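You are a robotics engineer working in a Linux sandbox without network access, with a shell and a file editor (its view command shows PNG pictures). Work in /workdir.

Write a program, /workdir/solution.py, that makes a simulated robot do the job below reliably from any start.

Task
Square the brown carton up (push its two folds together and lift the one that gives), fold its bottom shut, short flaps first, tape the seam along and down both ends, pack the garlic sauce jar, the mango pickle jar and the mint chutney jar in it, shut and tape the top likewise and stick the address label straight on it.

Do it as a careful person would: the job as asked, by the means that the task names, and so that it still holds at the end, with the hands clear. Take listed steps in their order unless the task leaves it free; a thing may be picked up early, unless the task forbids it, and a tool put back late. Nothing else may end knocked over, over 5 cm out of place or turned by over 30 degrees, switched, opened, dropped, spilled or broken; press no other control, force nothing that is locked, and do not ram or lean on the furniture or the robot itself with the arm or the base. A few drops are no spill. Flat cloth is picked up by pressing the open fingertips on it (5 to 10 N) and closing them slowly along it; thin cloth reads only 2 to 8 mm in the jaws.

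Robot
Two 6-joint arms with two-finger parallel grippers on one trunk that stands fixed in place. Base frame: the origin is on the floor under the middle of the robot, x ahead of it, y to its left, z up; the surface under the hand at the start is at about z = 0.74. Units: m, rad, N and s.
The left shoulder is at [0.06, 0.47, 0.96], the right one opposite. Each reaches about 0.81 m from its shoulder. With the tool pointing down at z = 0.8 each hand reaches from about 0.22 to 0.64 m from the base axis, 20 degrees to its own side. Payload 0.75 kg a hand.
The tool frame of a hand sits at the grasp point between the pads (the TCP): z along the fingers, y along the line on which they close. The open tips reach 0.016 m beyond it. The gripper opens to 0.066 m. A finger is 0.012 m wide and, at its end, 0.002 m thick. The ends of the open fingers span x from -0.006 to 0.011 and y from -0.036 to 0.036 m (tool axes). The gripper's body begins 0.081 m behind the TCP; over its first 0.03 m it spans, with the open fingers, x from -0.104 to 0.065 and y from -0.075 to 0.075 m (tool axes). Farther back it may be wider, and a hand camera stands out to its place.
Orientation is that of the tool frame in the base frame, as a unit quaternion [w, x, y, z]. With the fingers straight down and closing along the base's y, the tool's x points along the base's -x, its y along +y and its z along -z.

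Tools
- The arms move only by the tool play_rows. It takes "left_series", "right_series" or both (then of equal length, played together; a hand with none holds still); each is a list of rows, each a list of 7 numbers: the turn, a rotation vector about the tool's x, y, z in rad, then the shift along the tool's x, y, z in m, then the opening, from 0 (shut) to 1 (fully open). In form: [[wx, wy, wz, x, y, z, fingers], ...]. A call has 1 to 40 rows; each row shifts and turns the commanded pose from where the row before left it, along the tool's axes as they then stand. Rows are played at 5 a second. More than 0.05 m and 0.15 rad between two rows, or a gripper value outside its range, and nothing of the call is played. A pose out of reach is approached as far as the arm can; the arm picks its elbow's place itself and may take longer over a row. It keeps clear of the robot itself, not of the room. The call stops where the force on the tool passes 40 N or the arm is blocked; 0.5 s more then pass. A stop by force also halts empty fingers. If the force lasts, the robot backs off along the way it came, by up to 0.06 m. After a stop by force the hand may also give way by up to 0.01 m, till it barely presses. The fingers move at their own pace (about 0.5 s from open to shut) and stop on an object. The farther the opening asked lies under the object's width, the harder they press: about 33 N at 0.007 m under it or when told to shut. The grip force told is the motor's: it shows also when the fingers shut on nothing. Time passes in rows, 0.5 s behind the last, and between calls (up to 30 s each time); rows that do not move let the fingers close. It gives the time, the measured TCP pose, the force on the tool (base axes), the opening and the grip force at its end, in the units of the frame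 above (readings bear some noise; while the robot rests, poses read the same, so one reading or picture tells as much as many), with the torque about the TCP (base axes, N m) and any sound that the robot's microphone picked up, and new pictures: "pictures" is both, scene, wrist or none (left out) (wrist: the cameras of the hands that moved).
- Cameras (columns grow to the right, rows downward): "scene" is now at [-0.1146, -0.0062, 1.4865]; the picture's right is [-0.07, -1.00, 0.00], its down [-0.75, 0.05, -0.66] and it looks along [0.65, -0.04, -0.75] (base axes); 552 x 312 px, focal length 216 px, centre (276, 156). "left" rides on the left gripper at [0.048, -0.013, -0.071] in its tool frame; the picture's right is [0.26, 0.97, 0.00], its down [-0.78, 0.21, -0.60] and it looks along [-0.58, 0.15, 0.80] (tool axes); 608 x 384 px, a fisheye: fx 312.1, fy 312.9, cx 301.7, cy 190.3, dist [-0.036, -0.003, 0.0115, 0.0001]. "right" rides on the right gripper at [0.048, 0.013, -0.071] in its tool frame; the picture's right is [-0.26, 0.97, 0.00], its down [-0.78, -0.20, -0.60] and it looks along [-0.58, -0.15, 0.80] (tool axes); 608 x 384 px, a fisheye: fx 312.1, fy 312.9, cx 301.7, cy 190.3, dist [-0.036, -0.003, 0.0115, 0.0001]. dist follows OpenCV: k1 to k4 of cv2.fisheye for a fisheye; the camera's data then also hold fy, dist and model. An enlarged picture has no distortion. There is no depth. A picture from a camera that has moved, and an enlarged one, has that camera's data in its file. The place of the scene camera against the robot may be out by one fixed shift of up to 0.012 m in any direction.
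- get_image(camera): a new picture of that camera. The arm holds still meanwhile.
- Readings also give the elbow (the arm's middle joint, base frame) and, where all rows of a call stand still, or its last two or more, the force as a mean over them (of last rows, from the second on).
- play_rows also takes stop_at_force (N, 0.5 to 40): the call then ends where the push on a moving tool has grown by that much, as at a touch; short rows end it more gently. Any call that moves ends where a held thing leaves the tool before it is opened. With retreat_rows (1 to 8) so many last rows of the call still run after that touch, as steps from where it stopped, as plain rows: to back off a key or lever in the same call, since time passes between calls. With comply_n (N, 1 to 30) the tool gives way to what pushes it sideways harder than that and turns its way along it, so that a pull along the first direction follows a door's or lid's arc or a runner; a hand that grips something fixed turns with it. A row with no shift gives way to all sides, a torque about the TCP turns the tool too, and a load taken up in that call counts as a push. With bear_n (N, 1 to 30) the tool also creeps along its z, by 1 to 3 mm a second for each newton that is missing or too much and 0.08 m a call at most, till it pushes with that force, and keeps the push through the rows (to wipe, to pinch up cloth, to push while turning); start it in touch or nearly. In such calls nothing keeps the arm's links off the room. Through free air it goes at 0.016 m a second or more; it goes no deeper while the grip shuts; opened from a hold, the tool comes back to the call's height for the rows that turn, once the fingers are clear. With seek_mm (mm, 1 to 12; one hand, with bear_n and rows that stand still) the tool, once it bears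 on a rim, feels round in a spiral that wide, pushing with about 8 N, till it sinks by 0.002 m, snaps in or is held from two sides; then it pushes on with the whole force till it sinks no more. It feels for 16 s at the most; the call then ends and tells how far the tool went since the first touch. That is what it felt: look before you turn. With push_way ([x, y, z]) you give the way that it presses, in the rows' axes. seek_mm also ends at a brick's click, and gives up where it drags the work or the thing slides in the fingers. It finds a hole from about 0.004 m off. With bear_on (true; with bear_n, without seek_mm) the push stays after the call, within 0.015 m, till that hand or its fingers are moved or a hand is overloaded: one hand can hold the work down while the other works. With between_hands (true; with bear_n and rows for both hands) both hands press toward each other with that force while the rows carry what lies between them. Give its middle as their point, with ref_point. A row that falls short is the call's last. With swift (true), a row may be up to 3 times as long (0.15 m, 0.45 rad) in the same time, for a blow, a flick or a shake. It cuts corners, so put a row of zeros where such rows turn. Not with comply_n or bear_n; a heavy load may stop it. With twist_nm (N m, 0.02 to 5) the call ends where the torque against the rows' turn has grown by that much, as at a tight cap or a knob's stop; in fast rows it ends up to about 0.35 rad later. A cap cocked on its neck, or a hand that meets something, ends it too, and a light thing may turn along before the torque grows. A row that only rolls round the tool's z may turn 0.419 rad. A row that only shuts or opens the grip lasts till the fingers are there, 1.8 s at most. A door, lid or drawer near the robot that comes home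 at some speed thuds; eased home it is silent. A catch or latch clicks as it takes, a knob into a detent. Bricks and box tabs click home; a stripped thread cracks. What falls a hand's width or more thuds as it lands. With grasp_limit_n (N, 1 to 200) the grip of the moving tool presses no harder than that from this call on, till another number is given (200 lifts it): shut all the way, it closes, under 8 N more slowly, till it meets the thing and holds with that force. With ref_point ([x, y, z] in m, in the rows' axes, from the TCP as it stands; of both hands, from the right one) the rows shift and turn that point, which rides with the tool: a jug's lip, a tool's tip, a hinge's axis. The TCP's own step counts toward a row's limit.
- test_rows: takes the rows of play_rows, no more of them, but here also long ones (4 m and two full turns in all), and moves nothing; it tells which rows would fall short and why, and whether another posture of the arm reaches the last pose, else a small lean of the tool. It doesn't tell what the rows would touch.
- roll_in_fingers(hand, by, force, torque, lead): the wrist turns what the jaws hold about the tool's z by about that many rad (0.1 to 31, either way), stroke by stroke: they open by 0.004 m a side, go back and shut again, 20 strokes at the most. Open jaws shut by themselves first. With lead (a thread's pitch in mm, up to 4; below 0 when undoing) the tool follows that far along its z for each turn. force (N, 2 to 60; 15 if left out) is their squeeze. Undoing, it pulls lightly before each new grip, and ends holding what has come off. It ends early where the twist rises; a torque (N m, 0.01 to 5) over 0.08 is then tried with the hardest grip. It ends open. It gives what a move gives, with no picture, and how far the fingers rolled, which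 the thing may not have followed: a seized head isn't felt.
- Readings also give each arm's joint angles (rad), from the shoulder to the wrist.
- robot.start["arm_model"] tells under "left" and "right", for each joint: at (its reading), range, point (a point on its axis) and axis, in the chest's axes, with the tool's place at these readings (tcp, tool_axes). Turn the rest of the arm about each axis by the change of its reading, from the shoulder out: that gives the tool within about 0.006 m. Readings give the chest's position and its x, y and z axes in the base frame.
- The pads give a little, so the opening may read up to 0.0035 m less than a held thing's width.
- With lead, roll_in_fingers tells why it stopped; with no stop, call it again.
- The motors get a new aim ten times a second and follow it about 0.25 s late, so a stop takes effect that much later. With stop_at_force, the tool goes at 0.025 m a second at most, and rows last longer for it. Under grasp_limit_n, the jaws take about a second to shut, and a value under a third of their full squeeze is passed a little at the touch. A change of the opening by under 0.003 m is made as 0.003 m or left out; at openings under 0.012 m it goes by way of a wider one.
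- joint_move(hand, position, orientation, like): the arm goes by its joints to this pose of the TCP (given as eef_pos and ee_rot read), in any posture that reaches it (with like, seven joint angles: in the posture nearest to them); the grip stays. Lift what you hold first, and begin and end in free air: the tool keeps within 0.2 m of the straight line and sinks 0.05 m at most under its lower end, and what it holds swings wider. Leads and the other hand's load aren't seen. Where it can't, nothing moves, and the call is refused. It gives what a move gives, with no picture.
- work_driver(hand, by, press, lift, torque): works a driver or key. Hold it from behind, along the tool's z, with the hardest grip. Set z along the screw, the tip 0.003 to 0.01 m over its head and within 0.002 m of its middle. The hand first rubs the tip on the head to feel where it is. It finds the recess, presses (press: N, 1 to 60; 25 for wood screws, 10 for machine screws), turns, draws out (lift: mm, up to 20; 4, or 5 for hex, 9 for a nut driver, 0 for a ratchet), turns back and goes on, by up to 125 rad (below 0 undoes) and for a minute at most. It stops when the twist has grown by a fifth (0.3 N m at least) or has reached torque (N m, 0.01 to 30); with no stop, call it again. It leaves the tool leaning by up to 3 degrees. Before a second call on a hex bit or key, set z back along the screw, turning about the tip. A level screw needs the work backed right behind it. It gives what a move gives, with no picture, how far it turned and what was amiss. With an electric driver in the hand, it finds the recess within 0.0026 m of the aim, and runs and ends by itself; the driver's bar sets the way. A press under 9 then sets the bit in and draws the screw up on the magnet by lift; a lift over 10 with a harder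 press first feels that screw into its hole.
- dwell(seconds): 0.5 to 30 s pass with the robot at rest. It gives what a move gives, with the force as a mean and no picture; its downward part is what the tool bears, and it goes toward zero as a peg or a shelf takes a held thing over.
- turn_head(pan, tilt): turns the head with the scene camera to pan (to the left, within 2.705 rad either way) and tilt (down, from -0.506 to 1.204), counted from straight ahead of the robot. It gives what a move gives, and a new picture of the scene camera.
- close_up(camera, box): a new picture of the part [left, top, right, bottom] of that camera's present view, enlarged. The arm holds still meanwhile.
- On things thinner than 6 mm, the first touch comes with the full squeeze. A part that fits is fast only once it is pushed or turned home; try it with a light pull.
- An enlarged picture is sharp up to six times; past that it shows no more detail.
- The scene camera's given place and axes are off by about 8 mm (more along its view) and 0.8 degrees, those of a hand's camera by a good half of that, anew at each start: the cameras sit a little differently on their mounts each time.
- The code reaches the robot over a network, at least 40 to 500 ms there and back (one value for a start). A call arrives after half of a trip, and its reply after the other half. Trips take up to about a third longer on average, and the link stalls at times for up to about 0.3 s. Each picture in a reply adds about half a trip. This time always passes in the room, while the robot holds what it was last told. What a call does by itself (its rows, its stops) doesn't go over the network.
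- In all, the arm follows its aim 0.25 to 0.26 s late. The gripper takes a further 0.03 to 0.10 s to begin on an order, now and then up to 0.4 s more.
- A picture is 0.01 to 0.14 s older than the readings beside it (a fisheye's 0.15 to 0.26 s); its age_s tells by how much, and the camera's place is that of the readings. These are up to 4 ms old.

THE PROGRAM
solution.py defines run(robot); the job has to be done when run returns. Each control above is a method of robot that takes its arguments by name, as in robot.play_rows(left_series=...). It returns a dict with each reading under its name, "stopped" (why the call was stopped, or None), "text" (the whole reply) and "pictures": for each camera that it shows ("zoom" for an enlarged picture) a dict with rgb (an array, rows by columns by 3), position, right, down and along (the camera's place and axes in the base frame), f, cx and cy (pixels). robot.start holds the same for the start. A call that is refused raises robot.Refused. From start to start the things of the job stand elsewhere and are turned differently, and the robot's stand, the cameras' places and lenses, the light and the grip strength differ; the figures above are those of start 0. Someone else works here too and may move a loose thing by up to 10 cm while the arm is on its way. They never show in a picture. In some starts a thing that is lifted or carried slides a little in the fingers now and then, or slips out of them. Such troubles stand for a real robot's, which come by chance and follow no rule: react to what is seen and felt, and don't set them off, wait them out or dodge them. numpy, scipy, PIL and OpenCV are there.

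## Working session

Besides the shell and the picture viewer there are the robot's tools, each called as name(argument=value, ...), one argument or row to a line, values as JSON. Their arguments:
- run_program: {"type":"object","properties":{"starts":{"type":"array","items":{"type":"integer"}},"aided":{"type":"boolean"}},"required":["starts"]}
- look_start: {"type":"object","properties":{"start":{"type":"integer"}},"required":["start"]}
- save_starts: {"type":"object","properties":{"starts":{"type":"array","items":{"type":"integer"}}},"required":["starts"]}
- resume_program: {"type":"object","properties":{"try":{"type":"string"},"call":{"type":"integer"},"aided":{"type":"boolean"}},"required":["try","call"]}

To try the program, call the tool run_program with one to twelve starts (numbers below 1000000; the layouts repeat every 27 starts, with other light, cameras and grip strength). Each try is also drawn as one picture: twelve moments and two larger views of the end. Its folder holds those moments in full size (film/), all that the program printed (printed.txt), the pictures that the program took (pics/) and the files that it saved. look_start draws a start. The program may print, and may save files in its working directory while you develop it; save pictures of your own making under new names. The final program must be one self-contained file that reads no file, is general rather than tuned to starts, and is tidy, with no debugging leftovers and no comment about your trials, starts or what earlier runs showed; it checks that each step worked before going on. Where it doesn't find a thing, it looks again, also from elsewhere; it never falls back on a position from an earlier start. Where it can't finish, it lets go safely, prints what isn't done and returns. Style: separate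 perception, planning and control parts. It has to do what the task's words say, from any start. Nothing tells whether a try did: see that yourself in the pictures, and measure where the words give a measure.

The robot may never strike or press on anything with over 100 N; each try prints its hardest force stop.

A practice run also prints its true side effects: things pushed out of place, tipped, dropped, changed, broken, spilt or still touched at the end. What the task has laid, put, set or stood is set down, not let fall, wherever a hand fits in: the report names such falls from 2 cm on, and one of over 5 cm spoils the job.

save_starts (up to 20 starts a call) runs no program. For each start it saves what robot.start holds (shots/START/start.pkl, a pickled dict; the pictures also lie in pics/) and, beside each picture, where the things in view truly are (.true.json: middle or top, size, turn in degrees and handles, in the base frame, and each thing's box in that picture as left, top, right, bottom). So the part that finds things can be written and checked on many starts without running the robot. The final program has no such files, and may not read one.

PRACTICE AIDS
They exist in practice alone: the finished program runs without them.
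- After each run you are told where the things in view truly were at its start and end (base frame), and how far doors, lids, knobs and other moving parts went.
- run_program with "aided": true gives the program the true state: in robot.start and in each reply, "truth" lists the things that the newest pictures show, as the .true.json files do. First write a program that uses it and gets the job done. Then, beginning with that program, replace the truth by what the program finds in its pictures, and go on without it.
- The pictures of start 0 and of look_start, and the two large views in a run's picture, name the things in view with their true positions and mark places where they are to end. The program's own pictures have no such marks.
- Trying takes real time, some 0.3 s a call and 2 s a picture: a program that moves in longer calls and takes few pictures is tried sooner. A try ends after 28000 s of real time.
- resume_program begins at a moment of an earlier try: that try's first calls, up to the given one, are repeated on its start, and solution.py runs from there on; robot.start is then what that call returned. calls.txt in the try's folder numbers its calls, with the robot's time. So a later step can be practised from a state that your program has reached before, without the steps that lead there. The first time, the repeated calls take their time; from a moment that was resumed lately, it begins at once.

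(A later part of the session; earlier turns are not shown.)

```bash
cd /workdir && cat src/g_job.py
```

```text
from b_control import *
from f_table import *

# ======================================================================
# Control: moving about the table
# ======================================================================

class Worker:
    """Moves the hands about the table without touching what is known to be on it."""

    def __init__(self, robot):
        self.arms = Arms(robot)
        self.eyes = Eyes(robot, self.arms)
        self.table = Table(self.eyes)

    def balls(self, hand, q=None, opening=0.0):
        arm = self.arms.arm[hand]
        return arm_balls(hand, arm.aim if q is None else q, max(opening, self.arms.gap(hand) / JAW), arm.load)

    def routes(self, goals, grips):
        """Free routes to these joint angles for one arm after the other, in the order given."""
        blocks = self.table.all_blocks() + [TABLE_TOP]
        where, routes = {h: self.arms.arm[h].aim for h in HANDS}, {}
        for h, goal in goals:
            other = self.balls(OTHER[h], where[OTHER[h]], grips[OTHER[h]])

            def gap(q):
                balls = self.balls(h, q, grips[h])
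                return min(room_gap(balls, blocks), own_gap(h, balls), ball_gap(balls, other))

            routes[h], where[h] = find_route(where[h], goal, gap), goal
        return routes

    def go(self, left=None, right=None, grips=None):
        """Bring the arms to these joint angles by free ways, together where that is safe. Fingers that hold something stay shut."""
        goals = [(h, q) for h, q in zip(HANDS, (left, right)) if q is not None]
        grips = {h: arm.opening if arm.holds else (grips or {}).get(h, arm.opening) for h, arm in self.arms.arm.items()}
        try:
            routes = self.routes(goals, grips)
        except Trouble:
            routes = self.routes(goals[::-1], grips)
        swept = [np.vstack([self.balls(h, q, grips[h]) for a, b in zip([self.arms.arm[h].aim] + r, r) for q in between(a, b, 0.2)])
                 for h, r in routes.items()]
        for turn in [routes] if len(routes) == 2 and ball_gap(*swept) > 0.02 else [{h: r} for h, r in routes.items()]:
            self.arms.swing(**turn, grips=grips)

    def away(self, hand):
        return np.abs(self.arms.arm[hand].aim - postures(hand, HOME[hand])[0]).max() > 0.1

    def home(self, *hands):
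        self.go(**{h: postures(h, HOME[h])[0] for h in hands or HANDS if self.away(h)})

    def start(self, *ways, exact=True):
        """Bring the hands to where these ways begin."""
        self.go(**{way.hand: way.path[0] for way in ways}, grips={way.hand: way.grips[0] for way in ways})
        for way in ways if exact else ():
            self.arms.settle(way.hand, within=0.002, tries=3)

    def lead(self, ways, first, last=None, speed=0.06):
        """Lead the hands through a stretch of their ways."""
        self.arms.trace(**{way.hand: way.poses[first:last] for way in ways}, speed=speed, grips={way.hand: way.grips[first:last] for way in ways})

    def press(self, hand, T, force):
        """Touch down at a pose and bear on it."""
        self.arms.trace(**{hand: [T] + self.arms.bearing(hand, [T], -force * Z)}, speed=0.045)

    def approach(self, name, plan, find, hover):
        """Bring a hand along its way to a thing, up to the pose hover(way). It looks again as it goes, since things get moved."""
        way = best_way(plan(), "the " + name)
        for _ in range(5):
            self.start(way)
            hand, moved = way.hand, find(way.hand)
            old, way = way, best_way(plan(), "the " + name, way)
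            if moved < 0.02 and way.begins_like(old):
                self.arms.move(**{hand: hover(way)}, speed=0.12)
                self.arms.settle(hand)
                if find(hand) < 0.007:
                    return way
                self.arms.move(**{hand: way.poses[0]}, speed=0.12)
                way = best_way(plan(), "the " + name, way)
        raise Trouble(f"the {name} does not stay where it is seen")

    def meet_carton(self, plan, exact=True):
        """Bring the hands to the start of the first ways that a plan gives. If the carton is moved meanwhile, plan again."""
        table = self.table
        for _ in range(3):
            before, ways = table.carton, plan()
            self.start(*ways[:2], exact=exact)
            if table.carton_is_still():
                return ways
            self.home()
            table.find_carton()
            if alike(before.K, table.carton.K):
                self.start(*ways[:2], exact=exact)
                return ways
        raise Trouble("the carton does not stay where it is seen")

    def withdraw(self, *hands):
        """Draw hands back and up from wherever they are, together."""
        arms, ways = self.arms, {}
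        arms.rest(*hands)
        for hand in hands:
            if arms.arm[hand].holds in (None, "carton"):
                arms.release(hand, min(arms.gap(hand) / JAW + 0.3, 1.0))
            T, q = arms.aim(hand), arms.arm[hand].aim
            for back, up in ((0.02 if arms.arm[hand].holds else 0.05, 0.08), (0.02, 0.1), (0.05, 0.05), (0.0, 0.06), (0.03, 0.02)):
                poses = [T] + [shifted(T, -back * T[:3, 2] + rise * Z) for rise in (0.005, up)]
                path = joint_path(hand, q, [blend(a, b, t) for a, b in zip(poses, poses[1:]) for t in np.linspace(0.1, 1, 10)], 0.01, 0.3)
                if path and hand not in ways:
                    ways[hand] = poses[1:]
        if ways:
            arms.trace(**ways, speed=0.08)


class Roller:
    """Leads the tape gun's roller over the carton. It feels where the card truly is, and hears the tape come off the roll."""

    # Where else to push when no tape sticks, across and along the way: the gun may have slid in the fingers.
    TRIES = ((0, 0.005), (0, 0.01), (0, -0.006), (0.011, 0.003), (-0.011, 0.003), (0.022, 0.003), (-0.022, 0.003))

    def __init__(self, arms, lid, grip):
        self.arms, self.lid, self.grip = arms, lid, grip
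        self.spot, self.gap = apply(np.linalg.inv(grip), ROLLER), arms.gap("right")
        self.aside = 0.0035 + 0.024 * apart(grip, GUN_GRIP)[1]  # The gun's head gives way sideways, the more the slacker the grip is.
        self.deeper, self.slope, self.misses, self.depths = 0.0, 0.0, 0, []
        arms.heard = []

    def torn(self):
        return "snap" in self.arms.heard

    def lead(self, keys, speed=0.05):
        """Lead the roller through the air."""
        self.deeper = self.slope = 0.0
        self.arms.trace(right=[shifted(T, self.aside * self.lid.T[:3, 1]) for T in self.lid.stroke(self.grip, keys)[0]], speed=speed)

    def at(self, key, across=0.0, along=0.0):
        """The hand's pose with the roller on the card near a key of the way, and the push there."""
        (T,), (push,), side = *self.lid.stroke(self.grip, [key]), self.lid.T[:3, 1]
        forward = (along + self.slope * self.deeper) * np.cross(side, unit(push))
        return shifted(T, (self.aside + across) * side + forward + self.deeper * unit(push)), push

    def hop(self, *places):
        """Lift the roller off the card and pass over these places."""
        self.arms.trace(right=[shifted(T, -0.012 * unit(push)) for T, push in places], speed=0.05)

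    def push(self, key, feel, times=1.0, shift=(0.0, 0.0)):
        """Roll to a key and push there so many times as hard as it says. Gives whether tape was heard to stick.

        The gun prises the jaws apart when it is pushed as hard as they can hold."""
        arms, rips = self.arms, self.arms.heard.count("rip")
        for _ in range(3):
            goal, push = self.at(key, *shift)
            arms.trace(right=arms.bearing("right", [goal], push * times, self.spot), speed=0.04)
            off, prised = arms.spot("right", self.spot) - apply(goal, self.spot), arms.gap("right") - self.gap
            beyond = off @ unit(push)
            if prised > 0.0025 or abs(self.deeper) > 0.03 or np.linalg.norm(off) > 0.02 + abs(beyond):
                raise Trouble("the gun's roller does not run as it should")
            self.depths.append(self.deeper + beyond)
            if not feel or -0.002 < beyond < (0.002 if prised < 0.001 else 1.0):
                break
            self.deeper += np.clip(beyond, -0.006, 0.008)
        return arms.heard.count("rip") > rips

    def stick(self, key, feel):
        """Stick one length of tape down. Gives whether it was heard to."""
        if self.push(key, feel):
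            return True
        tries = [(across, along - 0.005 * (not feel)) for across, along in self.TRIES]
        for last, shift in zip([(0, 0)] + tries, tries):
            self.hop(self.at(key, *last), self.at(key, *shift))
            if self.push(key, feel, 1.2, shift):
                self.aside += shift[0]
                return True
        self.hop(self.at(key, *tries[-1]), self.at(key))
        return False

    def lay(self, keys, to_edge=False):
        """Lay a length of tape at each key, rolling from one to the next. Gives how many have stuck.

        At the last key before an edge the roller could run over it, so it does not feel for the card there."""
        count = 0
        for key in keys:
            stuck = self.stick(key, not (to_edge and key is keys[-1]))
            count, self.misses = count + stuck, 0 if stuck else self.misses + 1
            if self.misses > 2:
                raise Trouble("the tape does not stick")
        return count

    def climb(self, keys):
        """Lay tape up the first wall. Gives how many lengths have stuck.

        The gun turns a little in the fingers as it is pushed. Its roller then seems to press into the wall, and is lower
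        than it is read to be; so it is, too, when the arm is raised for a carton that stands on its flaps."""
        self.slope, rise = 0.75, 0.06 * (self.lid.T[2, 3] - TABLE - 2 * HALF[2])
        return self.lay([(x, z + rise, *rest) for x, z, *rest in keys], to_edge=True)

    def stamp(self, keys):
        """Lay tape down the last wall, hopping from key to key. Gives how many lengths have stuck.

        How far the gun has turned shows in how high the roller has seemed to run over the top, and how deep in this wall."""
        count, last, rise = 0, None, np.clip(0.0025 - 1.1 * np.median(self.depths[-3:]), 0, 0.012)
        for x, z, *rest in keys:
            key = (x, z + rise + (0.7 * self.depths[-1] if last else 0), *rest)
            if last:
                self.hop(self.at(last), self.at(key))
            count, last = count + self.lay([key]), key
        return count


# ======================================================================
# Control: the job
# ======================================================================

class Job(Worker):
    """The steps of the job. Each goes by what is seen, so it can be taken again after trouble."""

    def __init__(self, robot):
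        super().__init__(robot)
        self.gun_place = self.gun_grip = self.jar_slant = self.label_flip = None
        self.below_fold, self.chance = 0.001, np.random.default_rng(1)
        self.mishaps = (Trouble, robot.Refused, ValueError, IndexError, np.linalg.LinAlgError)

    def steps(self):
        return [("looking the table over", self.look_round), ("squaring the carton up", self.square_up),
                ("folding the bottom shut", self.fold), ("taping the bottom", self.tape),
                ("turning the carton over", self.turn_over), ("packing the jars", self.pack),
                ("folding the top shut", self.fold), ("taping the top", lambda: self.tape(last=True)),
                ("sticking the label on", self.stick_label)]

    def run(self):
        steps = self.steps()
        for i, (name, step) in enumerate(steps):
            if not self.attempt(name, step):
                self.give_up()
                return print("Not done: " + ", ".join(name for name, _ in steps[i:]))
        print("The carton is packed, taped and labelled.")

    def attempt(self, name, step, tries=7):
        for turn in range(tries):
            try:
                if turn:
                    self.recover()
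                step()
                return True
            except self.mishaps as trouble:
                print(f"Trouble in {name}: {trouble}")
        return False

    def let_go(self):
        """Get clear, and put down what the hands hold where it came from."""
        if any(map(self.away, HANDS)):
            self.withdraw(*filter(self.away, HANDS))
        for hand, name in zip(HANDS, self.arms.held()):
            if name in self.table.jars:
                self.home(OTHER[hand])
                self.stand_jar(hand, self.table.jars[name], self.jar_slant)
            elif name == "tape gun":
                self.lay_gun(self.table.gun)
        self.home()

    def recover(self):
        self.let_go()
        if self.table.carton is not None:
            self.table.find_all()

    def give_up(self):
        try:
            self.let_go()
            if self.gun_place is not None and apart(self.table.gun, self.gun_place)[0] > 0.03:
                self.take_gun()
                self.lay_gun(self.gun_place)
                self.home()
        except self.mishaps as trouble:
            print(f"Trouble in letting go: {trouble}")

    # ---- looking round

    def look_round(self):
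        """Find the things, and from views of the flat carton learn where the cameras and hands truly are."""
        arms, eyes, table = self.arms, self.eyes, self.table
        self.home()
        eyes.open()
        table.survey()
        calibration = eyes.calibration
        calibration.seen_carton = table.carton
        calibration.add("scene", None, table.view_of_carton())
        for hand in HANDS:
            arms.set_zero(hand, np.zeros(6))
            for _ in range(3):
                for q in plan_views(hand, calibration.mount(hand), table.carton.middle(), table.all_blocks(), self.balls(OTHER[hand]), self.chance):
                    self.go(**{hand: q})
                    arms.dwell(0.5)
                    calibration.add(hand, eyes.joints(hand), eyes.look(hand))
                if calibration.count(hand) >= 6:
                    break
            self.home(hand)
        calibration.drop_strays()
        table.survey()
        if not alike(table.carton.K, calibration.carton().K, 0.4) or min(map(calibration.count, HANDS)) < 5:
            raise Trouble("the views of the carton do not agree")
        for hand in HANDS:
            arms.set_zero(hand, calibration.zero(hand))
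        self.gun_place = table.gun

    # ---- moving the carton

    def bring(self, station):
        """See that the carton is where a kind of work can be done on it."""
        table, least = self.table, 0.75 * station.enough
        for _ in range(4):
            here = station.merit(table.carton, table.blocks(), table.edge)
            if here > least:
                return
            goal, merit = station.place(table.carton, table.blocks(), table.edge)
            if here > 0 >= merit:
< truncated lines 316-376 >
...self.lift_fold(tube) if square < 25 else (square, 0.0)
            if reached:
                self.bend(tube, reached)
            else:
                self.withdraw(*HANDS)
            self.home()
            table.find_carton(0.06)
        raise Trouble("the carton does not stay square")

    def touch_folds(self, tube, square):
        """Feel for the table beside both folds. Then hold the right fingertip just under its fold and slide the carton against it."""
        arms = self.arms
        arms.move(*tube.beside(0.02))
        for depth in (0.005, 0.009, 0.013):
            arms.move(*tube.beside(-depth), speed=0.04)
            if min(arms.miss(h)[2] for h in HANDS) > 0.0025:
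                break
        left, right = (arms.spot(h, tube.TIPS[h])[2] - TABLE for h in HANDS)
        fold = HINGE_LONG * X + tube.right_fold(square) + (right - (self.below_fold if square < 25 else 0.008)) * Z
        arms.move(tube.left([-0.012, 0, left - 0.002]), tube.right([HINGE_LONG + HINGE_SHORT + 0.012, 0, fold[2] + 0.012]), speed=0.1)
        arms.move(right=tube.right(fold + 0.01 * X), speed=0.03)
        arms.settle("right", along=Z, within=0.0008, tries=8)
        arms.rest("right")
        arms.move(left=tube.left([0.017, 0, left - 0.002]), speed=0.03)
        arms.rest("left")
        tube.align(*(arms.spot(h, tube.TIPS[h]) for h in HANDS), square)

    def lift_fold(self, tube):
        """Push the folds together and lift the right one till the carton gives. Gives the angle and the squeeze that it took, or None.

        A fingertip that is too high slips over the fold, and one that is too low lifts the carton as a stiff plate."""
        arms = self.arms

        def span():
            return np.linalg.norm(np.subtract(*(arms.spot(h, tube.TIPS[h]) for h in HANDS)))

        flat = span()
        for square, squeeze in tube.LIFT:
            arms.move(right=tube.hands(square, 0, squeeze)[1], speed=0.03)
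            if flat - span() > tube.span(FLAT) - tube.span(square) + 0.013:
                self.below_fold = min(self.below_fold + 0.001, 0.004)
                return None
            if square > 18 and flat - span() > 0.007:
                return square, squeeze
        self.below_fold = max(self.below_fold - 0.0012, -0.002)
        arms.move(right=tube.hands(3, 0, 0.0)[1], speed=0.05)
        return None

    def bend(self, tube, reached):
        """Bend the walls well past square, since they spring back, and ease them off."""
        arms, last = self.arms, np.array([reached[0], 0, reached[1], 0, 0])
        for key in [key for key in tube.BEND if key[0] > reached[0] + 5] + list(tube.EASE):
            arms.follow(*zip(*(tube.hands(*k) for k in np.linspace(last, key, 6)[1:])))
            last = key
            if key == tube.BEND[-1]:
                arms.dwell(2)
        for hands, speed in zip(tube.leave(), (0.04, 0.15)):
            arms.move(*hands, speed=speed)

    # ---- folding

    def fold(self):
        """Fold the upper flaps, the short ones first. The long ones are left ajar over them."""
        table = self.table
        for _ in range(7):
            upper = table.carton.upper if table.carton.stands() else OPEN
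            shorts, longs = (upper[LEFT], upper[RIGHT]), (upper[FAR], upper[NEAR])
            if min(longs) > 39 and min(shorts) > 55:
                return
            if min(shorts) < 30:
                self.bring(FOLDING)
                self.fold_shorts()
            elif min(shorts) < 55 or min(longs) < 12 or max(longs) < 27:
                self.bring(FOLDING)
                self.hook_longs()
            else:
                self.fold_longs()
            self.home()
            table.find_carton()
        raise Trouble("the flaps do not stay down")

    def fold_shorts(self):
        table = self.table
        ways = self.meet_carton(lambda: plan_shorts(table.carton, table.blocks()))
        table.expect(table.carton.but(upper=(0, 55, 0, 55)), table.carton)
        self.lead(ways, 1)

    def hook_longs(self):
        """Hold the short flaps down and tip the far flap over them, from both ends. Then crease both long flaps, so that they keep them down."""
        arms, table, over = self.arms, self.table, 2 + Lid.ROLLS
        left, right, near = self.meet_carton(lambda: plan_hooks(table.carton, table.blocks()))
        table.expect(table.carton.but(upper=(38, 85, table.carton.upper[NEAR], 85)), table.carton)
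        self.lead((left, right), 1, 2)
        arms.trace(*(arms.bearing(way.hand, way.poses[2:over], -10.0 * Z) for way in (left, right)), speed=0.04,
                   grips={way.hand: way.grips[2:over] for way in (left, right)})
        self.lead([right], over, over + 2, 0.04)
        arms.grasp("right", "carton", 0.0012, 0.006)
        self.lead([left], over)
        self.start(near)
        self.lead([near], 1, 2)
        arms.grasp("left", "carton", 0.0012, 0.006)
        table.expect(table.carton.folded(NEAR, 35), table.carton)
        arms.trace(near.poses[2:-2], right.poses[over + 2:-2], speed=0.05)
        for way in (near, right):
            arms.release(way.hand, way.grips[-2])
        self.lead((near, right), -2)

    def fold_longs(self):
        table = self.table
        if merit_of(lambda: plan_longs(table.carton, table.blocks())) < 0.05:
            self.bring(FOLDING)
        ways = self.meet_carton(lambda: plan_longs(table.carton, table.blocks()))
        table.expect(table.carton.but(upper=AJAR), table.carton)
        self.lead(ways, 1, 4, 0.05)
        if max(np.linalg.norm(self.arms.miss(h)) for h in HANDS) > 0.018:
            self.arms.trace(*(way.poses[2::-1] for way in ways), speed=0.05)
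            self.home()
            table.find_carton()
            self.bring(FOLDING)
            return self.hook_longs()
        self.lead(ways, 4, -1, 0.05)
        self.lead(ways, -1)

    # ---- jars

    def take_jar(self, hand, name, slant):
        arms, table = self.arms, self.table
        way = self.approach(name, lambda: plan_jar(hand, table.jars[name], slant, table.all_blocks(but=table.jars), table.jar_posts(but=[name])),
                            lambda hand: table.find_jar(name, hand), lambda way: shifted(way.poses[1], 0.035 * Z))
        arms.move(**{hand: way.poses[1]}, speed=0.06)
        arms.grasp(hand, name, 0.034, 0.047, held_balls(jar_grip(slant), JAR_BALLS))
        self.jar_slant = slant
        arms.move(**{hand: way.poses[0]}, speed=0.1)

    def set_jar(self, way, foot):
        """Set the jar down on this spot and leave it. Gives whether it is seen to stand there."""
        arms, hand, name = self.arms, way.hand, self.arms.arm[way.hand].holds
        self.go(**{hand: way.path[0]})
        arms.trace(**{hand: way.poses[1:-1] + [shifted(way.poses[-1], 0.05 * Z)]}, speed=0.12)
        arms.settle(hand)
        arms.lower(hand, shifted(way.poses[-1], -0.002 * Z))
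        arms.release(hand, way.grips[0])
        self.table.note_jar(name, foot)
        arms.move(**{hand: shifted(way.poses[-1], 0.035 * Z)}, speed=0.08)
        stands = self.table.jar_stands(foot, hand)
        arms.trace(**{hand: way.poses[-2::-1]}, speed=0.12)
        return stands

    def stand_jar(self, hand, foot, slant):
        table = self.table
        self.set_jar(best_way(plan_jar(hand, foot, slant, table.all_blocks(but=table.jars), table.jar_posts()), "stand a jar down"), foot)

    def pack(self):
        """Put the jars in with the right hand. Those that are too far for it, the left hand stands nearer first."""
        table = self.table
        while table.jars:
            self.bring(PACKING)
            name = min(table.jars, key=lambda n: np.linalg.norm(table.jars[n] - SHOULDER["right"]))
            slant = plan_packing(table.carton, table.blocks(), len(table.packed))[0].note[0]
            others = table.all_blocks(but=table.jars)
            if merit_of(lambda: plan_jar("right", table.jars[name], slant, others, table.jar_posts(but=[name]))[:1]) < 0.35:
                relay = plan_relay(table.spots(), slant, table.all_blocks(but=[name, "board"]))
                self.take_jar("left", name, 20)
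                self.stand_jar("left", relay, 20)
                self.home()
            self.take_jar("right", name, slant)
            way, = self.meet_carton(lambda: plan_packing(table.carton, table.blocks(), len(table.packed), slant))
            if not self.set_jar(way, way.note[1]):
                raise Trouble(f"the {name} is in the carton, but is not seen to stand")
            self.home()
            table.find_carton()

    # ---- taping

    def find_gun(self, hand):
        """Find the gun again. If someone has moved it, the place that it belongs in has moved with it."""
        old, moved = self.table.gun, self.table.find_gun(hand)
        if moved > 0.02:
            new, place = self.table.gun, self.gun_place
            self.gun_place = pose(place[:3, 3] + new[:3, 3] - old[:3, 3], new[:3, :3] @ old[:3, :3].T @ place[:3, :3])
        return moved

    def take_gun(self):
        arms, table = self.arms, self.table
        way = self.approach("tape gun", lambda: plan_gun(table.gun, GUN_GRIP, table.all_blocks(but=["tape gun"])),
                            self.find_gun, lambda way: way.poses[1])
        arms.move(right=way.poses[2], speed=0.05)
        arms.grasp("right", "tape gun", 0.019, 0.025, held_balls(GUN_GRIP, GUN_BALLS))
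        felt = np.linalg.inv(table.gun) @ arms.pose("right")
        self.gun_grip = pose([felt[0, 3], GUN_GRIP[1, 3], felt[2, 3]], GUN_GRIP[:3, :3])
        arms.arm["right"].burden = (GUN_WEIGHT, apply(np.linalg.inv(self.gun_grip), [0.02, 0, 0]))
        arms.trace(right=way.poses[1::-1], speed=0.1)

    def lay_gun(self, place):
        arms, table = self.arms, self.table
        way = best_way(plan_gun(place, self.gun_grip, table.all_blocks()), "the tape gun's place")
        self.go(right=way.path[0])
        arms.move(right=way.poses[1], speed=0.1)
        arms.arm["right"].burden = None
        arms.lower("right", way.poses[2])
        arms.release("right", way.grips[0])
        table.gun = place
        arms.trace(right=way.poses[1::-1], speed=0.1)
        table.find_gun("right")

    def move_gun_aside(self):
        """Make room by laying the gun farther off for the time being. False if it is there already."""
        place = plan_gun_aside(self.gun_place, self.table.blocks(but=["tape gun"]))
        if self.table.gun[1, 3] < place[1, 3] + 0.025:
            return False
        self.take_gun()
        self.lay_gun(place)
        self.home()
        self.table.find_carton()
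        return True

    def hold_lid(self, way):
        self.start(way)
        self.press("left", way.poses[1], 20.0)

    def leave_lid(self, way):
        self.arms.trace(left=way.poses[::-1], speed=0.06)
        self.home("left")

    def show_gun(self):
        """Hold the gun over the carton and see how it lies in the hand, since it droops when it is lifted. Gives the grip."""
        table = self.table
        self.meet_carton(lambda: plan_stroke(table.carton, self.gun_grip, table.blocks()), exact=False)
        return table.find_grip(self.gun_grip)

    def lay_strip(self):
        """Lay one strip from the right wall over the seam to the left wall. Gives how many lengths it reaches down both; 2 at most if it tore."""
        arms, table = self.arms, self.table
        grip = self.show_gun()
        _, holder, steadier = plan_taping(table.carton, grip, table.blocks())
        lid = Lid(table.carton)
        roller = Roller(arms, lid, grip)
        roller.lead(lid.COME[:1], 0.15)
        table.expect(table.carton.but(upper=SHUT), table.carton)
        self.hold_lid(holder)
        roller.lead(lid.COME[1:], 0.08)
        arms.settle("right", 0.01 * lid.T[:3, 0], within=0.002)
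        right = roller.climb(lid.UP)
        roller.lead(lid.ROUND)
        roller.lay(lid.TOP[:lid.TACKS])
        self.leave_lid(holder)
        roller.lay(lid.TOP[lid.TACKS:], to_edge=True)
        self.hold_lid(steadier)
        roller.lead(lid.OVER)
        arms.settle("right", 0.008 * Z, within=0.002)
        reach = min(right, roller.stamp(lid.DOWN), 3 - roller.torn())
        roller.lead(lid.LEAVE, 0.08)
        self.leave_lid(steadier)
        return reach

    def tape(self, last=False):
        """Tape the seam and down both ends. Where a strip has not stuck all along, another is laid over it."""
        table, reach = self.table, 0
        for needed in (3, 3, 2):
            self.bring(TAPING)
            self.take_gun()
            reach = max(reach, self.lay_strip())
            self.lay_gun(self.gun_place if last else table.gun)
            self.home()
            table.find_carton()
            if table.seam_is_taped() and reach >= needed:
                break
        else:
            raise Trouble("the tape has not stuck all along")
        table.expect(table.carton.but(upper=SHUT))
        if last and not alike(table.gun, self.gun_place, 2.5):
            self.take_gun()
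            self.lay_gun(self.gun_place)
            self.home()

    # ---- label

    def peel_label(self):
        arms, table = self.arms, self.table
        way = self.approach("label", lambda: plan_peel(table.label, table.all_blocks(but=["label"])), table.find_label, lambda way: way.poses[1])
        arms.move(left=way.poses[2], speed=0.04)
        arms.grasp("left", "label", 0.0, 0.006, np.array([[0, 0, z, 0.035] for z in (0.03, 0.07)]))
        for T in way.poses[3:]:
            arms.move(left=T, speed=0.03)
        self.label_flip = way.note[1]
        if table.label_at(table.label, 0.01, 0) is not None:
            arms.release("left", way.grips[0])
            raise Trouble("the label has not come off")

    def stick_label(self):
        """Lay the label on one long flap with the left hand, and press it on with the right."""
        arms, table = self.arms, self.table
        if arms.arm["left"].holds != "label":
            self.peel_label()
        presses = []

        def plan():
            lay, *presses[:] = plan_label(table.carton, self.label_flip, table.blocks())
            return [lay]

        lay, = self.meet_carton(plan)
        press = presses[0]
        arms.move(left=lay.poses[1])
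        arms.settle("left")
        arms.arm["left"].hold(None)
        arms.trace(left=lay.poses[2:5], speed=0.04)
        self.start(press)
        self.press("right", press.poses[1], 8.0)
        arms.trace(right=press.poses[2:4], speed=0.05)
        self.press("right", press.poses[4], 8.0)
        arms.follow(left=[lay.poses[5]] * 3, grips={"left": lay.grips[5]})
        arms.move(left=lay.poses[6], speed=0.03)
        arms.move(left=lay.poses[7], speed=0.08)
        self.home("left")
        arms.trace(right=press.poses[5:7], speed=0.05)
        self.press("right", press.poses[7], 8.0)
        arms.move(right=press.poses[8], speed=0.06)
        self.home()
        table.confirm_label(lay.note)


def run(robot):
    Job(robot).run()
```

```bash
cd /workdir && sed -n 1,400p src/d_plan.py
```

```text
from c_space import *

# ======================================================================
# Planning: the carton and the tape gun
# ======================================================================

HINGE_LONG, HINGE_SHORT, CARD = 0.21, 0.14, 0.0037
HALF = np.array([HINGE_LONG / 2 + CARD, HINGE_SHORT / 2 + CARD, 0.0505])
FLAP, SLOT, FLAT = 0.0705, 0.003, 2.0
FAR, RIGHT, NEAR, LEFT = range(4)
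OUTWARD = (Y, X, -Y, -X)
SKIN = np.array([p for p in itertools.product(*(np.linspace(-1, 1, n) for n in (13, 7, 9))) if np.abs(p).max() == 1])
OPEN, AJAR, SHUT = (0, 0, 0, 0), (45, 88, 45, 88), (90, 90, 90, 90)


class Carton:
    """The carton's pose, the angle between its walls and the fold angles of its flaps, by side.

    Its frame lies in the middle of its walls, x along it to the right. The upper flaps are those at +z."""

    def __init__(self, K, lower=OPEN, upper=OPEN, square=90.0):
        self.K, self.lower, self.upper, self.square = K, lower, upper, square

    def but(self, **changes):
        return Carton(**{**vars(self), **changes})

    def panels(self):
        """Poses and half sizes of the four walls, the lower flaps and the upper flaps."""
        e = HINGE_SHORT / 2 * heading(-self.square)
        corners = [-e - X * HINGE_LONG / 2, -e + X * HINGE_LONG / 2, e + X * HINGE_LONG / 2, e - X * HINGE_LONG / 2]
        poses, halves = np.tile(np.eye(4), (12, 1, 1)), np.zeros((12, 3))
        for i in range(4):
            a, b = corners[i], corners[(i + 1) % 4]
            length = np.linalg.norm(b - a)
            along = (b - a) / length
            out = np.array([-along[1], along[0], 0])
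            middle, height = (a + b) / 2 + out * CARD / 2, HALF[2] - CARD * (i % 2)
            poses[i, :3], halves[i] = np.column_stack([along, out, Z, middle]), [length / 2, CARD / 2, height]
            for k, end, angles in ((4, -1, self.lower), (8, 1, self.upper)):
                t = np.radians(angles[i])
                up, face = end * Z * np.cos(t) - out * np.sin(t), out * np.cos(t) + end * Z * np.sin(t)
                poses[k + i, :3] = np.column_stack([along * end, face, up, middle + end * height * Z + up * FLAP / 2])
                halves[k + i] = [length / 2 - SLOT, CARD / 2, FLAP / 2]
        return self.K @ poses, halves

    def block(self):
        """One block round all of it."""
        corners = self.but(K=np.eye(4)).corners().reshape(-1, 3)
        low, high = corners.min(axis=0), corners.max(axis=0)
        return Block(self.K @ pose((low + high) / 2, np.eye(3)), high - low)

    def room(self, blocks):
        """How far it is from these blocks."""
        block = self.block()
        return min(float(b.distance(apply(block.T, SKIN * block.half)).min()) for b in blocks)

    def blocks(self):
        """A block for the walls and the lower flaps, and one for each upper flap that stands up."""
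        poses, halves = self.panels()
        return [self.but(upper=SHUT).block()] + [Block(T, 2 * h) for T, h, a in zip(poses[8:], halves[8:], self.upper) if a < 80]

    def corners(self):
        """The corners of each panel."""
        poses, halves = self.panels()
        return np.einsum("nij,nkj->nki", poses[:, :3, :3], CORNERS * halves[:, None]) + poses[:, None, :3, 3]

    def rested(self):
        """The carton raised or lowered till it rests on the table."""
        return self.but(K=shifted(self.K, (TABLE - self.corners()[..., 2].min()) * Z))

    def placed(self, middle, yaw, roll=0.0):
        """The carton at rest at this place, rolled about its length from standing."""
        return self.but(K=pose([middle[0], middle[1], 0], rot(Z, yaw) @ rot(X, roll))).rested()

    def folded(self, side, angle):
        return self.but(upper=[angle if i == side else a for i, a in enumerate(self.upper)])

    def stands(self):
        return self.K[2, 2] > 0.7

    def flat(self):
        return self.square < 12

    def taped(self):
        return tuple(self.upper) == SHUT

    def slides(self):
        """Whether it has no flap that stands up to be taken by, so that it has to be slid."""
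        return self.flat() or (self.stands() and min(self.upper) > 70)

    def middle(self):
        return self.K[:3, 3]

    def turned_over(self):
        """The same carton, told from its other end."""
        lower, upper = ([a[NEAR], a[RIGHT], a[FAR], a[LEFT]] for a in (self.upper, self.lower))
        return Carton(self.K @ pose([0, 0, 0], rot(X, 180)), lower, upper, 180 - self.square)

    def upright(self):
        return self.turned_over() if self.K[2, 2] < -0.7 else self

    def yaw(self):
        return yaw_of(self.K[:3, 0])

    def path_to(self, goal, roll=0.0, height=0.13):
        """The carton's states as it is slid to a goal or, with a roll about its length, lifted, rolled and set down."""
        start, yaw = self.K, (goal.yaw() - self.yaw() + 180) % 360 - 180
        path = []
        for t in np.linspace(0, 1, int(max(abs(roll) / 15, abs(yaw) / 12, apart(start, goal.K)[0] / 0.04, 1)) + 2):
            state = self.but(K=pose(start[:3, 3] * (1 - t) + goal.K[:3, 3] * t, rot(Z, yaw * t) @ start[:3, :3] @ rot(X, roll * t)))
            if roll:
                state.K[2, 3] = max(state.rested().K[2, 3] + 0.02, TABLE + height)
            path.append(state)
        return [self] + path + [goal] if roll else path


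def lying_flat(middle, yaw, square=FLAT):
    """The carton as it lies on a long wall, with this angle between its walls."""
    return Carton(np.eye(4), square=square).placed(middle, yaw, -90)


# The gun's frame lies in its middle: x from the handle to the nose, z from its side plate to its roll.
ROLLER, GUN_WEIGHT = np.array([0.1415, -0.0505, 0.0]), 4.5
GUN_BALLS = np.array([[0.035 + 0.03 * np.cos(t), 0.008 + 0.03 * np.sin(t), 0, 0.031] for t in np.radians(np.arange(0, 360, 60))]
                     + [[0.1415, -0.0505, z, 0.014] for z in (-0.016, 0.016)] + [[0.105, -0.035, z, 0.02] for z in (-0.012, 0.012)]
                     + [[x, -0.017, 0, 0.018] for x in (-0.05, -0.08, -0.11, -0.14)])
GUN_GRIP, GUN_HEIGHT = pose([-0.04, -0.017, -0.007], axes(lean(X, 35), y=-Y)), TABLE + 0.029


def drooped(grip, angle):
    """The grip after the gun's head has sunk by this angle round the line between the fingers."""
    return turned(grip, rot(Y, -angle), grip[:3, 3])


def gun_blocks(gun):
    """Blocks round the roll, the handle and the nose of the gun as it lies."""
    yaw = yaw_of(gun[:3, 0])
    return [Post(apply(gun, [0.035, 0.008, TABLE - GUN_HEIGHT]), 0.056, 0.052), standing(apply(gun, [-0.088, -0.017, 0]), yaw, [0.13, 0.022, 0.046]),
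            standing(apply(gun, [0.115, -0.04, 0]), yaw, [0.08, 0.045, 0.058])]


JAR_RADIUS, JAR_HEIGHT = 0.024, 0.066
JAR_BALLS = np.array([[0, 0, z, JAR_RADIUS] for z in (0.018, 0.046)])


def jar_grip(slant):
    """The tool's pose over a jar's foot when it holds the lid."""
    return put([0, 0, 0.008], (JAR_HEIGHT - 0.014) * Z, axes(lean(-X, slant), x=X))


def jar_post(foot):
    return Post(foot, JAR_RADIUS, JAR_HEIGHT)


def held_balls(grip, balls):
    return np.column_stack([apply(np.linalg.inv(grip), balls[:, :3]), balls[:, 3]])


# ======================================================================
# Planning: the hands' ways
# ======================================================================

class Way:
    """A joint path for one hand and how good it is: 1 with room and ease to spare, under 0 if it cannot be taken."""

    def __init__(self, hand, poses, path, opening, load, merit, note):
        self.hand, self.poses, self.path, self.merit, self.note = hand, poses, path, merit, note
        self.grips = list(np.broadcast_to(opening, len(poses)))
        self.balls = [arm_balls(hand, q, g, load) for q, g in zip(path, self.grips)]

    def begins_like(self, other):
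        return np.abs(self.path[0] - other.path[0]).max() < 0.2


def find_ways(hand, choices, opening, blocks, work=None, load=None, tight=None):
    """Ways for (poses, cost, note) choices, the best first.

    For each pose, work holds blocks that only fingers and load may touch, and tight holds blocks that the fingers pass closely."""
    ways = []
    for poses, cost, note in choices:
        for path in joint_paths(hand, poses):
            merit = min(min(ease(q) for q in path) / 0.25, 1.0)
            if merit < 0:
                continue
            way = Way(hand, poses, path, opening, load, merit, note)
            gaps = [room_gap(np.vstack(way.balls), blocks)] + [own_gap(hand, b) for b in way.balls]
            for i, balls in enumerate(way.balls):
                gaps.append(0.01 + room_gap(balls[FINGERS:FINGERS + len(HAND_BALLS)], [TABLE_TOP] + (work[i] if work else [])))
                gaps.append(3 * room_gap(balls[:FINGERS], tight[i] if tight else []))
            way.merit = min(merit, min(gaps) / 0.03)
            if way.merit > 0:
                way.merit -= cost
                ways.append(way)
    return best_first(ways)


def best_first(ways):
    return sorted(ways, key=lambda w: -w.merit)


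def best_way(ways, what, like=None):
    """The best of these ways; one that begins as another way does is favoured."""
    if not ways:
        raise Trouble(f"no hand finds a way to {what}")
    return max(ways, key=lambda way: way.merit + 0.4 * (like is not None and way.begins_like(like)))


def best_pair(choices, most=12):
    """Of pairs of lists of left and right ways, the best two ways that keep the arms apart when they are taken in step."""
    best = None
    for a, b in itertools.chain(*(itertools.product(lefts[:most], rights[:most]) for lefts, rights in choices)):
        merit = min(a.merit, b.merit) + 0.2 * max(a.merit, b.merit)
        if best is None or merit > best[0]:
            gap = min(ball_gap(p, q) for p, q in zip(a.balls, b.balls))
            merit += min(gap / 0.03 - 1, 0)
            if gap > 0 and (best is None or merit > best[0]):
                best = (merit, a, b)
    if best is None:
        raise Trouble("the hands find no way round the carton")
    return best[1:]


def way_beside(ways, balls):
    """The best of these ways that keeps clear of the other arm's balls."""
    for way in ways:
        way.merit += min(ball_gap(np.vstack(way.balls), balls) / 0.03 - 1, 0)
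    ways = [way for way in best_first(ways) if ball_gap(np.vstack(way.balls), balls) > 0.005]
    if not ways:
        raise Trouble("the hands are in each other's way")
    return ways[0]


class Tube:
    """Hand poses for squaring the lying carton up. Its frame lies on the table at the left fold, with x toward the right one."""

    TIPS = {"left": np.array([-0.006, 0, TIP]), "right": np.array([0, -JAW / 2, TIP])}
    # The angle between the walls and the squeeze, as the right fold is lifted till the carton gives.
    LIFT = ((FLAT, 0.007), (3.5, 0.012), (5, 0.018), (6.5, 0.026), (8.7, 0.033), (11, 0.04), (15, 0.046), (20, 0.048), (26, 0.046), (32, 0.04))
    # The angle, the lower wall's rise, the squeeze, the lowest hinge's share of a shift to the right and its lift: past square and back.
    BEND = ((45, 6, 0.014, 0, 0.004), (70, 22, 0.006, 0.25, 0.01), (95, 30, 0.005, 0.6, 0.01), (123, 36, 0.008, 0.9, 0.01),
            (137, 38, 0.008, 0.9, 0.01))
    EASE = ((125, 30, 0.008, 0.9, 0.01), (110, 15, 0.005, 1, 0.002), (104, 6, 0.003, 1, 0), (98, 4, 0.003, 1, 0), (92, 4, 0.003, 1, 0),
            (88, 3, 0.001, 1, 0), (85, 2, -0.004, 1, 0), (82, 1, -0.012, 1, 0))

    def __init__(self, carton, aside, shift):
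        fold = apply(carton.panels()[0][FAR], [-HINGE_LONG / 2, 0, aside])
        self.T, self.shift, self.slack = pose([fold[0], fold[1], TABLE], rot(Z, carton.yaw())), shift, np.zeros(3)

    def left(self, point, slant=12):
        return self.T @ put(self.TIPS["left"], point, axes(lean(X, slant), x=-X))

    def right(self, point, slant=25):
        return self.T @ put(self.TIPS["right"], point, axes(lean(-X, slant), y=-X))

    @staticmethod
    def right_fold(square, rise=0.0):
        """Where the right fold is from the lowest hinge."""
        return HINGE_SHORT * rot(Y, rise - square) @ X + CARD * Z

    def span(self, square):
        """The distance between the folds."""
        return np.linalg.norm(HINGE_LONG * X + self.right_fold(square) - CARD * Z)

    def align(self, left_tip, right_tip, square):
        """Take over where the fingertips are felt to be when they touch the folds."""
        self.T = pose(left_tip, rot(Z, yaw_of(right_tip - left_tip)))
        self.slack = apply(np.linalg.inv(self.T), right_tip) - HINGE_LONG * X - self.right_fold(square)

    def hands(self, square, rise, squeeze, share=0.0, lift=0.0):
        """The poses of both hands as they squeeze the folds together."""
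        hinge = np.array([HINGE_LONG + share * self.shift, 0, lift])
        a, c = hinge - HINGE_LONG * rot(Y, rise) @ X, hinge + self.right_fold(square, rise)
        c = c + (squeeze - self.slack[0]) * unit(a - c) + self.slack[2] * Z
        return self.left(a, max(12, 0.45 * square - 4 if rise else 0, square - rise - 36)), self.right(c, max(25, rise + 19))

    def beside(self, height):
        """The poses of both hands outside the folds of the flat carton."""
        return self.left([-0.012, 0, height + 0.002]), self.right([HINGE_LONG + HINGE_SHORT + 0.012, 0, height])

    def outcomes(self, carton):
        """The states that the carton may be left in."""
        fold = apply(self.T, HINGE_LONG / 2 * X) + carton.K[:3, 2] * ((carton.middle() - self.T[:3, 3]) @ carton.K[:3, 2])
        return [lying_flat(fold + self.T[:3, 0] * (shift + HINGE_SHORT / 2 * np.cos(np.radians(square))), carton.yaw(), square)
                for square, shift in ((83, self.shift + 0.01), (55, self.shift / 2), (25, 0.01), (FLAT, 0.01))]

    def leave(self):
        left, right = self.hands(*self.EASE[-1])
        u = self.T[:3, 0]
        return [(shifted(left, -0.02 * u + 0.005 * Z), shifted(right, 0.03 * u + 0.03 * Z)),
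                (shifted(left, -0.03 * u + 0.16 * Z), shifted(right, 0.06 * u + 0.1 * Z))]


def plan_squaring(carton, blocks):
    """The ways of both hands for squaring the carton up; their note is the tube."""
    pairs = []
    for aside, shift in itertools.product((0.0, -0.018, 0.018, -0.032, 0.032), (0.08, 0.05, 0.11) if carton.flat() else (0.08, 0.05, 0.02, -0.01)):
        tube = Tube(carton, aside, shift)
        keys = [tube.hands(*key) for key in ((11, 0, 0.02),) + tube.BEND + tube.EASE]
        poses = zip(*[tube.beside(0.17), tube.beside(0.004)] + keys + tube.leave())
        cost = 4 * abs(aside) + 3 * abs(shift - 0.08)
        pairs.append([find_ways(hand, [(list(p), cost, tube)], opening, blocks) for hand, p, opening in zip(HANDS, poses, (0.4, 1.0))])
        if all(ways and ways[0].merit > 0.6 for ways in pairs[-1]):
            break
    return best_pair(pairs)


def plan_sliding(path, blocks):
    """Ways for sliding the flat or the shut carton along under the shut fingertips of both hands."""
    ways, flat = [], path[0].flat()
    for hand, along in zip(HANDS, (-0.14, 0.05) if flat else (-0.08, 0.08)):
        choices = []
        for aside, slant, flip in itertools.product((0.0, -0.085, 0.085) if flat else (0.0,), (8, 16), (1, -1)):
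            spots = [apply(c.K, [along, 0, aside if flat else HALF[2] - CARD / 2]) + 0.004 * Z for c in path]
            away = level(spots[-1] - SHOULDER[hand])
            poses = [put([0, 0, TIP], spot, axes(lean(away, slant), x=flip * away)) for spot in spots]
            poses = [shifted(poses[0], 0.06 * Z)] + poses + [shifted(poses[-1], 0.06 * Z)]
            choices.append((poses, 0.01 * (slant - 8) + abs(aside), (aside, slant, flip)))
        ways.append(find_ways(hand, choices, 0.0, blocks))
    return best_pair([ways])


def on_end_wall(carton, side, spot, R, gap):
    normal = side * carton.K[:3, 0]
    point = apply(carton.K, [side * HALF[0], *spot]) + max(gap - 0.01, 0) * Z
    return put([0, 0, TIP], point + normal * (gap + 0.006 * abs(R[:, 0] @ normal)), R)


def squeeze_steps(path):
    """The carton's state and the fingertips' distance from it as the hands come, carry it and leave."""
    return list(zip([path[0]] * 2 + path + [path[-1]] * 2, [0.03, 0.01] + [0.0] * len(path) + [0.01, 0.03]))


def plan_roll(path, blocks):
    """Ways for rolling the carton between its end walls: open fingertips, square to one wall, turn it, and shut ones are its pivot."""
    steps, spot = squeeze_steps(path), (-0.028, 0.024)
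    work = [c.blocks() for c, _ in steps]
    turners, pivots = [], []
    for hand, side in zip(HANDS, (-1, 1)):
        turning, resting = [], []
        for turn, tilt in itertools.product((-30, -15, 0, 15, 30, 150, 165, 180, 195, 210), (-10, 0, 10)):
            R = axes(-side * X, x=Z) @ rot(Z, turn) @ rot(Y, tilt)
            turning.append(([on_end_wall(c, side, spot, c.K[:3, :3] @ R, gap) for c, gap in steps], 0.02 * abs(tilt), (turn, tilt)))
        for tilt, turn, flip in itertools.product((45, 60), (-60, -30, 0, 30, 60), (1, -1)):
            R = axes(rot(X, turn) @ lean(-side * X, 90 - tilt), x=flip * X)
            poses = [on_end_wall(c, side, spot, rot(Z, c.yaw()) @ R, gap) for c, gap in steps]
            resting.append((poses, 0.002 * (abs(turn) + tilt - 45), (tilt, turn, flip)))
        turners.append(find_ways(hand, turning, 0.8, blocks, work))
        pivots.append(find_ways(hand, resting, 0.0, blocks, work))
    return best_pair([(turners[0], pivots[1]), (pivots[0], turners[1])])


def plan_pinch(path, flaps, asides, blocks):
    """Ways for moving the carton by one of these flaps, told by their panels, pinched so far from its middle."""
    states, ways = [path[0]] + path + [path[-1]], []
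    panels = [c.panels() for c in states]
    for hand, flap in itertools.product(HANDS, flaps):
        choices = []
        for slant, flip, aside in itertools.product(range(-60, 61, 15), (1, -1), asides):
            R = axes(rot(Y, slant) @ -Z, y=flip * Y)
            G = put([0, 0, TIP], [-aside * np.sign(R[0, 2] + 1e-6), 0, FLAP / 2 - 0.026], R)
            back = shifted(G, 0.045 * Z + 0.02 * (Z - R[:, 2]) * (aside > 0))
            holds = [back] + [G] * len(path) + [back]
            choices.append(([poses[flap] @ T for (poses, _), T in zip(panels, holds)], 0.003 * abs(slant) + aside, (flap, slant, flip, aside)))
        others = [[Block(T, 2 * h) for i, (T, h) in enumerate(zip(*p)) if i != flap] for p in panels]
        ways += find_ways(hand, choices, 0.45, blocks, [c.blocks() for c in states], tight=others)
    return best_first(ways)


def plan_jar(hand, foot, slant, blocks, beside=()):
    """Ways down to a jar that stands, or is to stand, on this spot, beside other jars."""
    choices = []
    for turn in range(0, 360, 15):
        T = pose(foot, rot(Z, turn)) @ jar_grip(slant)
        choices.append(([shifted(T, 0.09 * Z), T], 0.001 * abs(rot_log(T[:3, :3].T @ axes(-Z, x=SHOULDER[hand] - foot))[2]), turn))
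    return find_ways(hand, choices, 1.0, blocks, [list(beside)] * 2, tight=[beside] * 2)


def plan_packing(carton, blocks, spot=None, held_at=None):
    """The right hand's ways down to three spots in the carton, or to one of them. Near the ends, the jar is tipped to make room for the hand."""
    poses, halves = carton.panels()
    walls = [Block(poses[i], 2 * halves[i]) for i in (0, 1, 2, 3, 8, 9, 10, 11)]
    ways, packed = [], []
    for i, (x, y, side) in enumerate(((0.0, 0.034, -1), (0.05, 0.033, 1), (-0.05, 0.033, 1))):
        foot, choices = np.array([x, side * y, CARD * (1.5 if x else 0.5) - HALF[2]]), []
        slants = () if spot not in (i, None) else (held_at,) if held_at else (16, 20, 24)
        for turn, slant, tip in itertools.product((20, 25, 30) if x else (-20, -10, 0, 10, 20), slants, (6, 10) if x else (0,)):
            J = carton.K @ pose(foot, rot(Y, -tip * np.sign(x)) @ rot(Z, -side * (90 + turn * (np.sign(x) or 1))))
            T = J @ jar_grip(slant)
            room = min(room_gap(hand_balls(shifted(T, h * Z), 0.9), walls) for h in (0, 0.02, 0.04, 0.06))
            choices.append(([shifted(T, h * Z) for h in (0.19, 0.1, 0.0)], 0.01 * tip - 100 * room, (slant, apply(carton.K, foot))))
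        ways += find_ways("right", choices, 0.9, blocks, [packed] * 3, tight=[packed] * 3)[:1]
        packed = packed + [jar_post(apply(carton.K, foot))]
    if len(ways) < (3 if spot is None else 1):
        raise Trouble("the hand cannot reach into the carton")
    return ways


def plan_relay(spots, slant, blocks):
    """Of these spots, a free one where the left hand can stand a jar and the right hand can take it at this slant."""
    spots = [p for p in spots if room_gap(np.array([[*(p + 0.02 * Z), JAR_RADIUS]]), blocks) > 0.03]
```

```bash
cd /workdir && ls runs/097_start1106 runs/097_start1106/film; ls runs/097_start1106/pics | head -80 | tail -45
```

```text
runs/097_start1106:
calls.txt
film
film.png
log.txt
pics
printed.txt
replies.pkl
solution.py
st

runs/097_start1106/film:
00_0s.png
01_19s.png
02_63s.png
03_90s.png
04_119s.png
05_160s.png
06_250s.png
07_324s.png
08_421s.png
09_520s.png
10_729s.png
11_846s.png
023_left.png
027_left.json
027_left.png
031_left.json
031_left.png
035_left.json
035_left.png
039_left.json
039_left.png
043_left.json
043_left.png
047_left.json
047_left.png
051_left.json
051_left.png
057_right.json
057_right.png
061_right.json
061_right.png
065_right.json
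065_right.png
069_right.json
069_right.png
073_right.json
073_right.png
077_right.json
077_right.png
081_right.json
081_right.png
085_right.json
085_right.png
088_zoom.json
088_zoom.png
089_zoom.json
089_zoom.png
090_zoom.json
090_zoom.png
091_zoom.json
091_zoom.png
092_zoom.json
092_zoom.png
093_zoom.json
093_zoom.png
094_zoom.json
094_zoom.png
```

```bash
cd /workdir && sed -n 308,380p src/g_job.py
```

```text
        """See that the carton is where a kind of work can be done on it."""
        table, least = self.table, 0.75 * station.enough
        for _ in range(4):
            here = station.merit(table.carton, table.blocks(), table.edge)
            if here > least:
                return
            goal, merit = station.place(table.carton, table.blocks(), table.edge)
            if here > 0 >= merit:
                return
            if merit < 0.6 * station.enough and self.move_gun_aside():
                continue
            if merit <= 0:
                raise Trouble("there is no place for the carton where the hands can work on it")
            self.carry(goal)
            least = min(0.05, merit / 2)
        raise Trouble("the carton does not come to its place")

    def carry(self, goal):
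        """Bring the carton to a goal: under the fingertips, or by a flap."""
        arms, table = self.arms, self.table
        ways = self.meet_carton(lambda: plan_move(table.carton, goal, table.blocks()), exact=not table.carton.slides())
        if table.carton.slides():
            arms.move(*(shifted(way.poses[1], 0.01 * Z) for way in ways), speed=0.08)
            arms.trace(*(arms.bearing(way.hand, way.poses[1:2], -7.0 * Z) for way in ways), speed=0.045)
            table.expect(goal, table.carton)
            arms.trace(*(arms.bearing(way.hand, way.poses[2:-1], -7.0 * Z) for way in ways), speed=0.06)
        else:
            way, hand = ways[0], ways[0].hand
            arms.move(**{hand: way.poses[1]}, speed=0.08)
            arms.grasp(hand, "carton", 0.0012, 0.006)
            table.expect(goal.upright(), table.carton)
            arms.trace(**{hand: [shifted(T, 0.004 * Z) for T in way.poses[1:-1]]}, speed=0.12)
            arms.move(**{hand: way.poses[-2]}, speed=0.05)
            arms.release(hand, way.grips[0])
        arms.move(**{way.hand: way.poses[-1] for way in ways}, speed=0.1)
        self.home()
        table.find_carton()

    def turn_over(self):
        """Lay the carton on its side between both hands, then stand it on its shut end."""
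        arms, table = self.arms, self.table
        if table.carton.stands() and min(table.carton.lower) < 45:
            self.bring(TURNING)
            goal = plan_turning(table.carton, table.blocks(), table.edge)
            end = goal.but(K=shifted(goal.K, 0.005 * Z))
            ways = self.meet_carton(lambda: plan_roll(table.carton.path_to(end, -90), table.blocks()))
            pushes = np.array([c.K[:3, 0] * 10.0 * (gap == 0) for c, gap in squeeze_steps(table.carton.path_to(end, -90))])
            table.expect(goal, table.carton)
            arms.trace(*(arms.bearing(way.hand, way.poses, side * pushes)[1:] for way, side in zip(ways, (1, -1))), speed=0.07)
            self.home()
            table.find_carton()
            if table.carton.stands():
                raise Trouble("the carton has not turned")
        self.bring(PACKING)

    # ---- squaring up

    def square_up(self):
        table = self.table
        for _ in range(6):
            if table.carton.square > 76:
                return
            if table.carton.flat():
                self.bring(SQUARING)
            tube = self.meet_carton(lambda: plan_squaring(table.carton, table.blocks()), exact=False)[0].note
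            square = table.carton.square
            table.expect(*tube.outcomes(table.carton))
            self.touch_folds(tube, square)
            reached = self.lift_fold(tube) if square < 25 else (square, 0.0)
            if reached:
                self.bend(tube, reached)
            else:
                self.withdraw(*HANDS)
```

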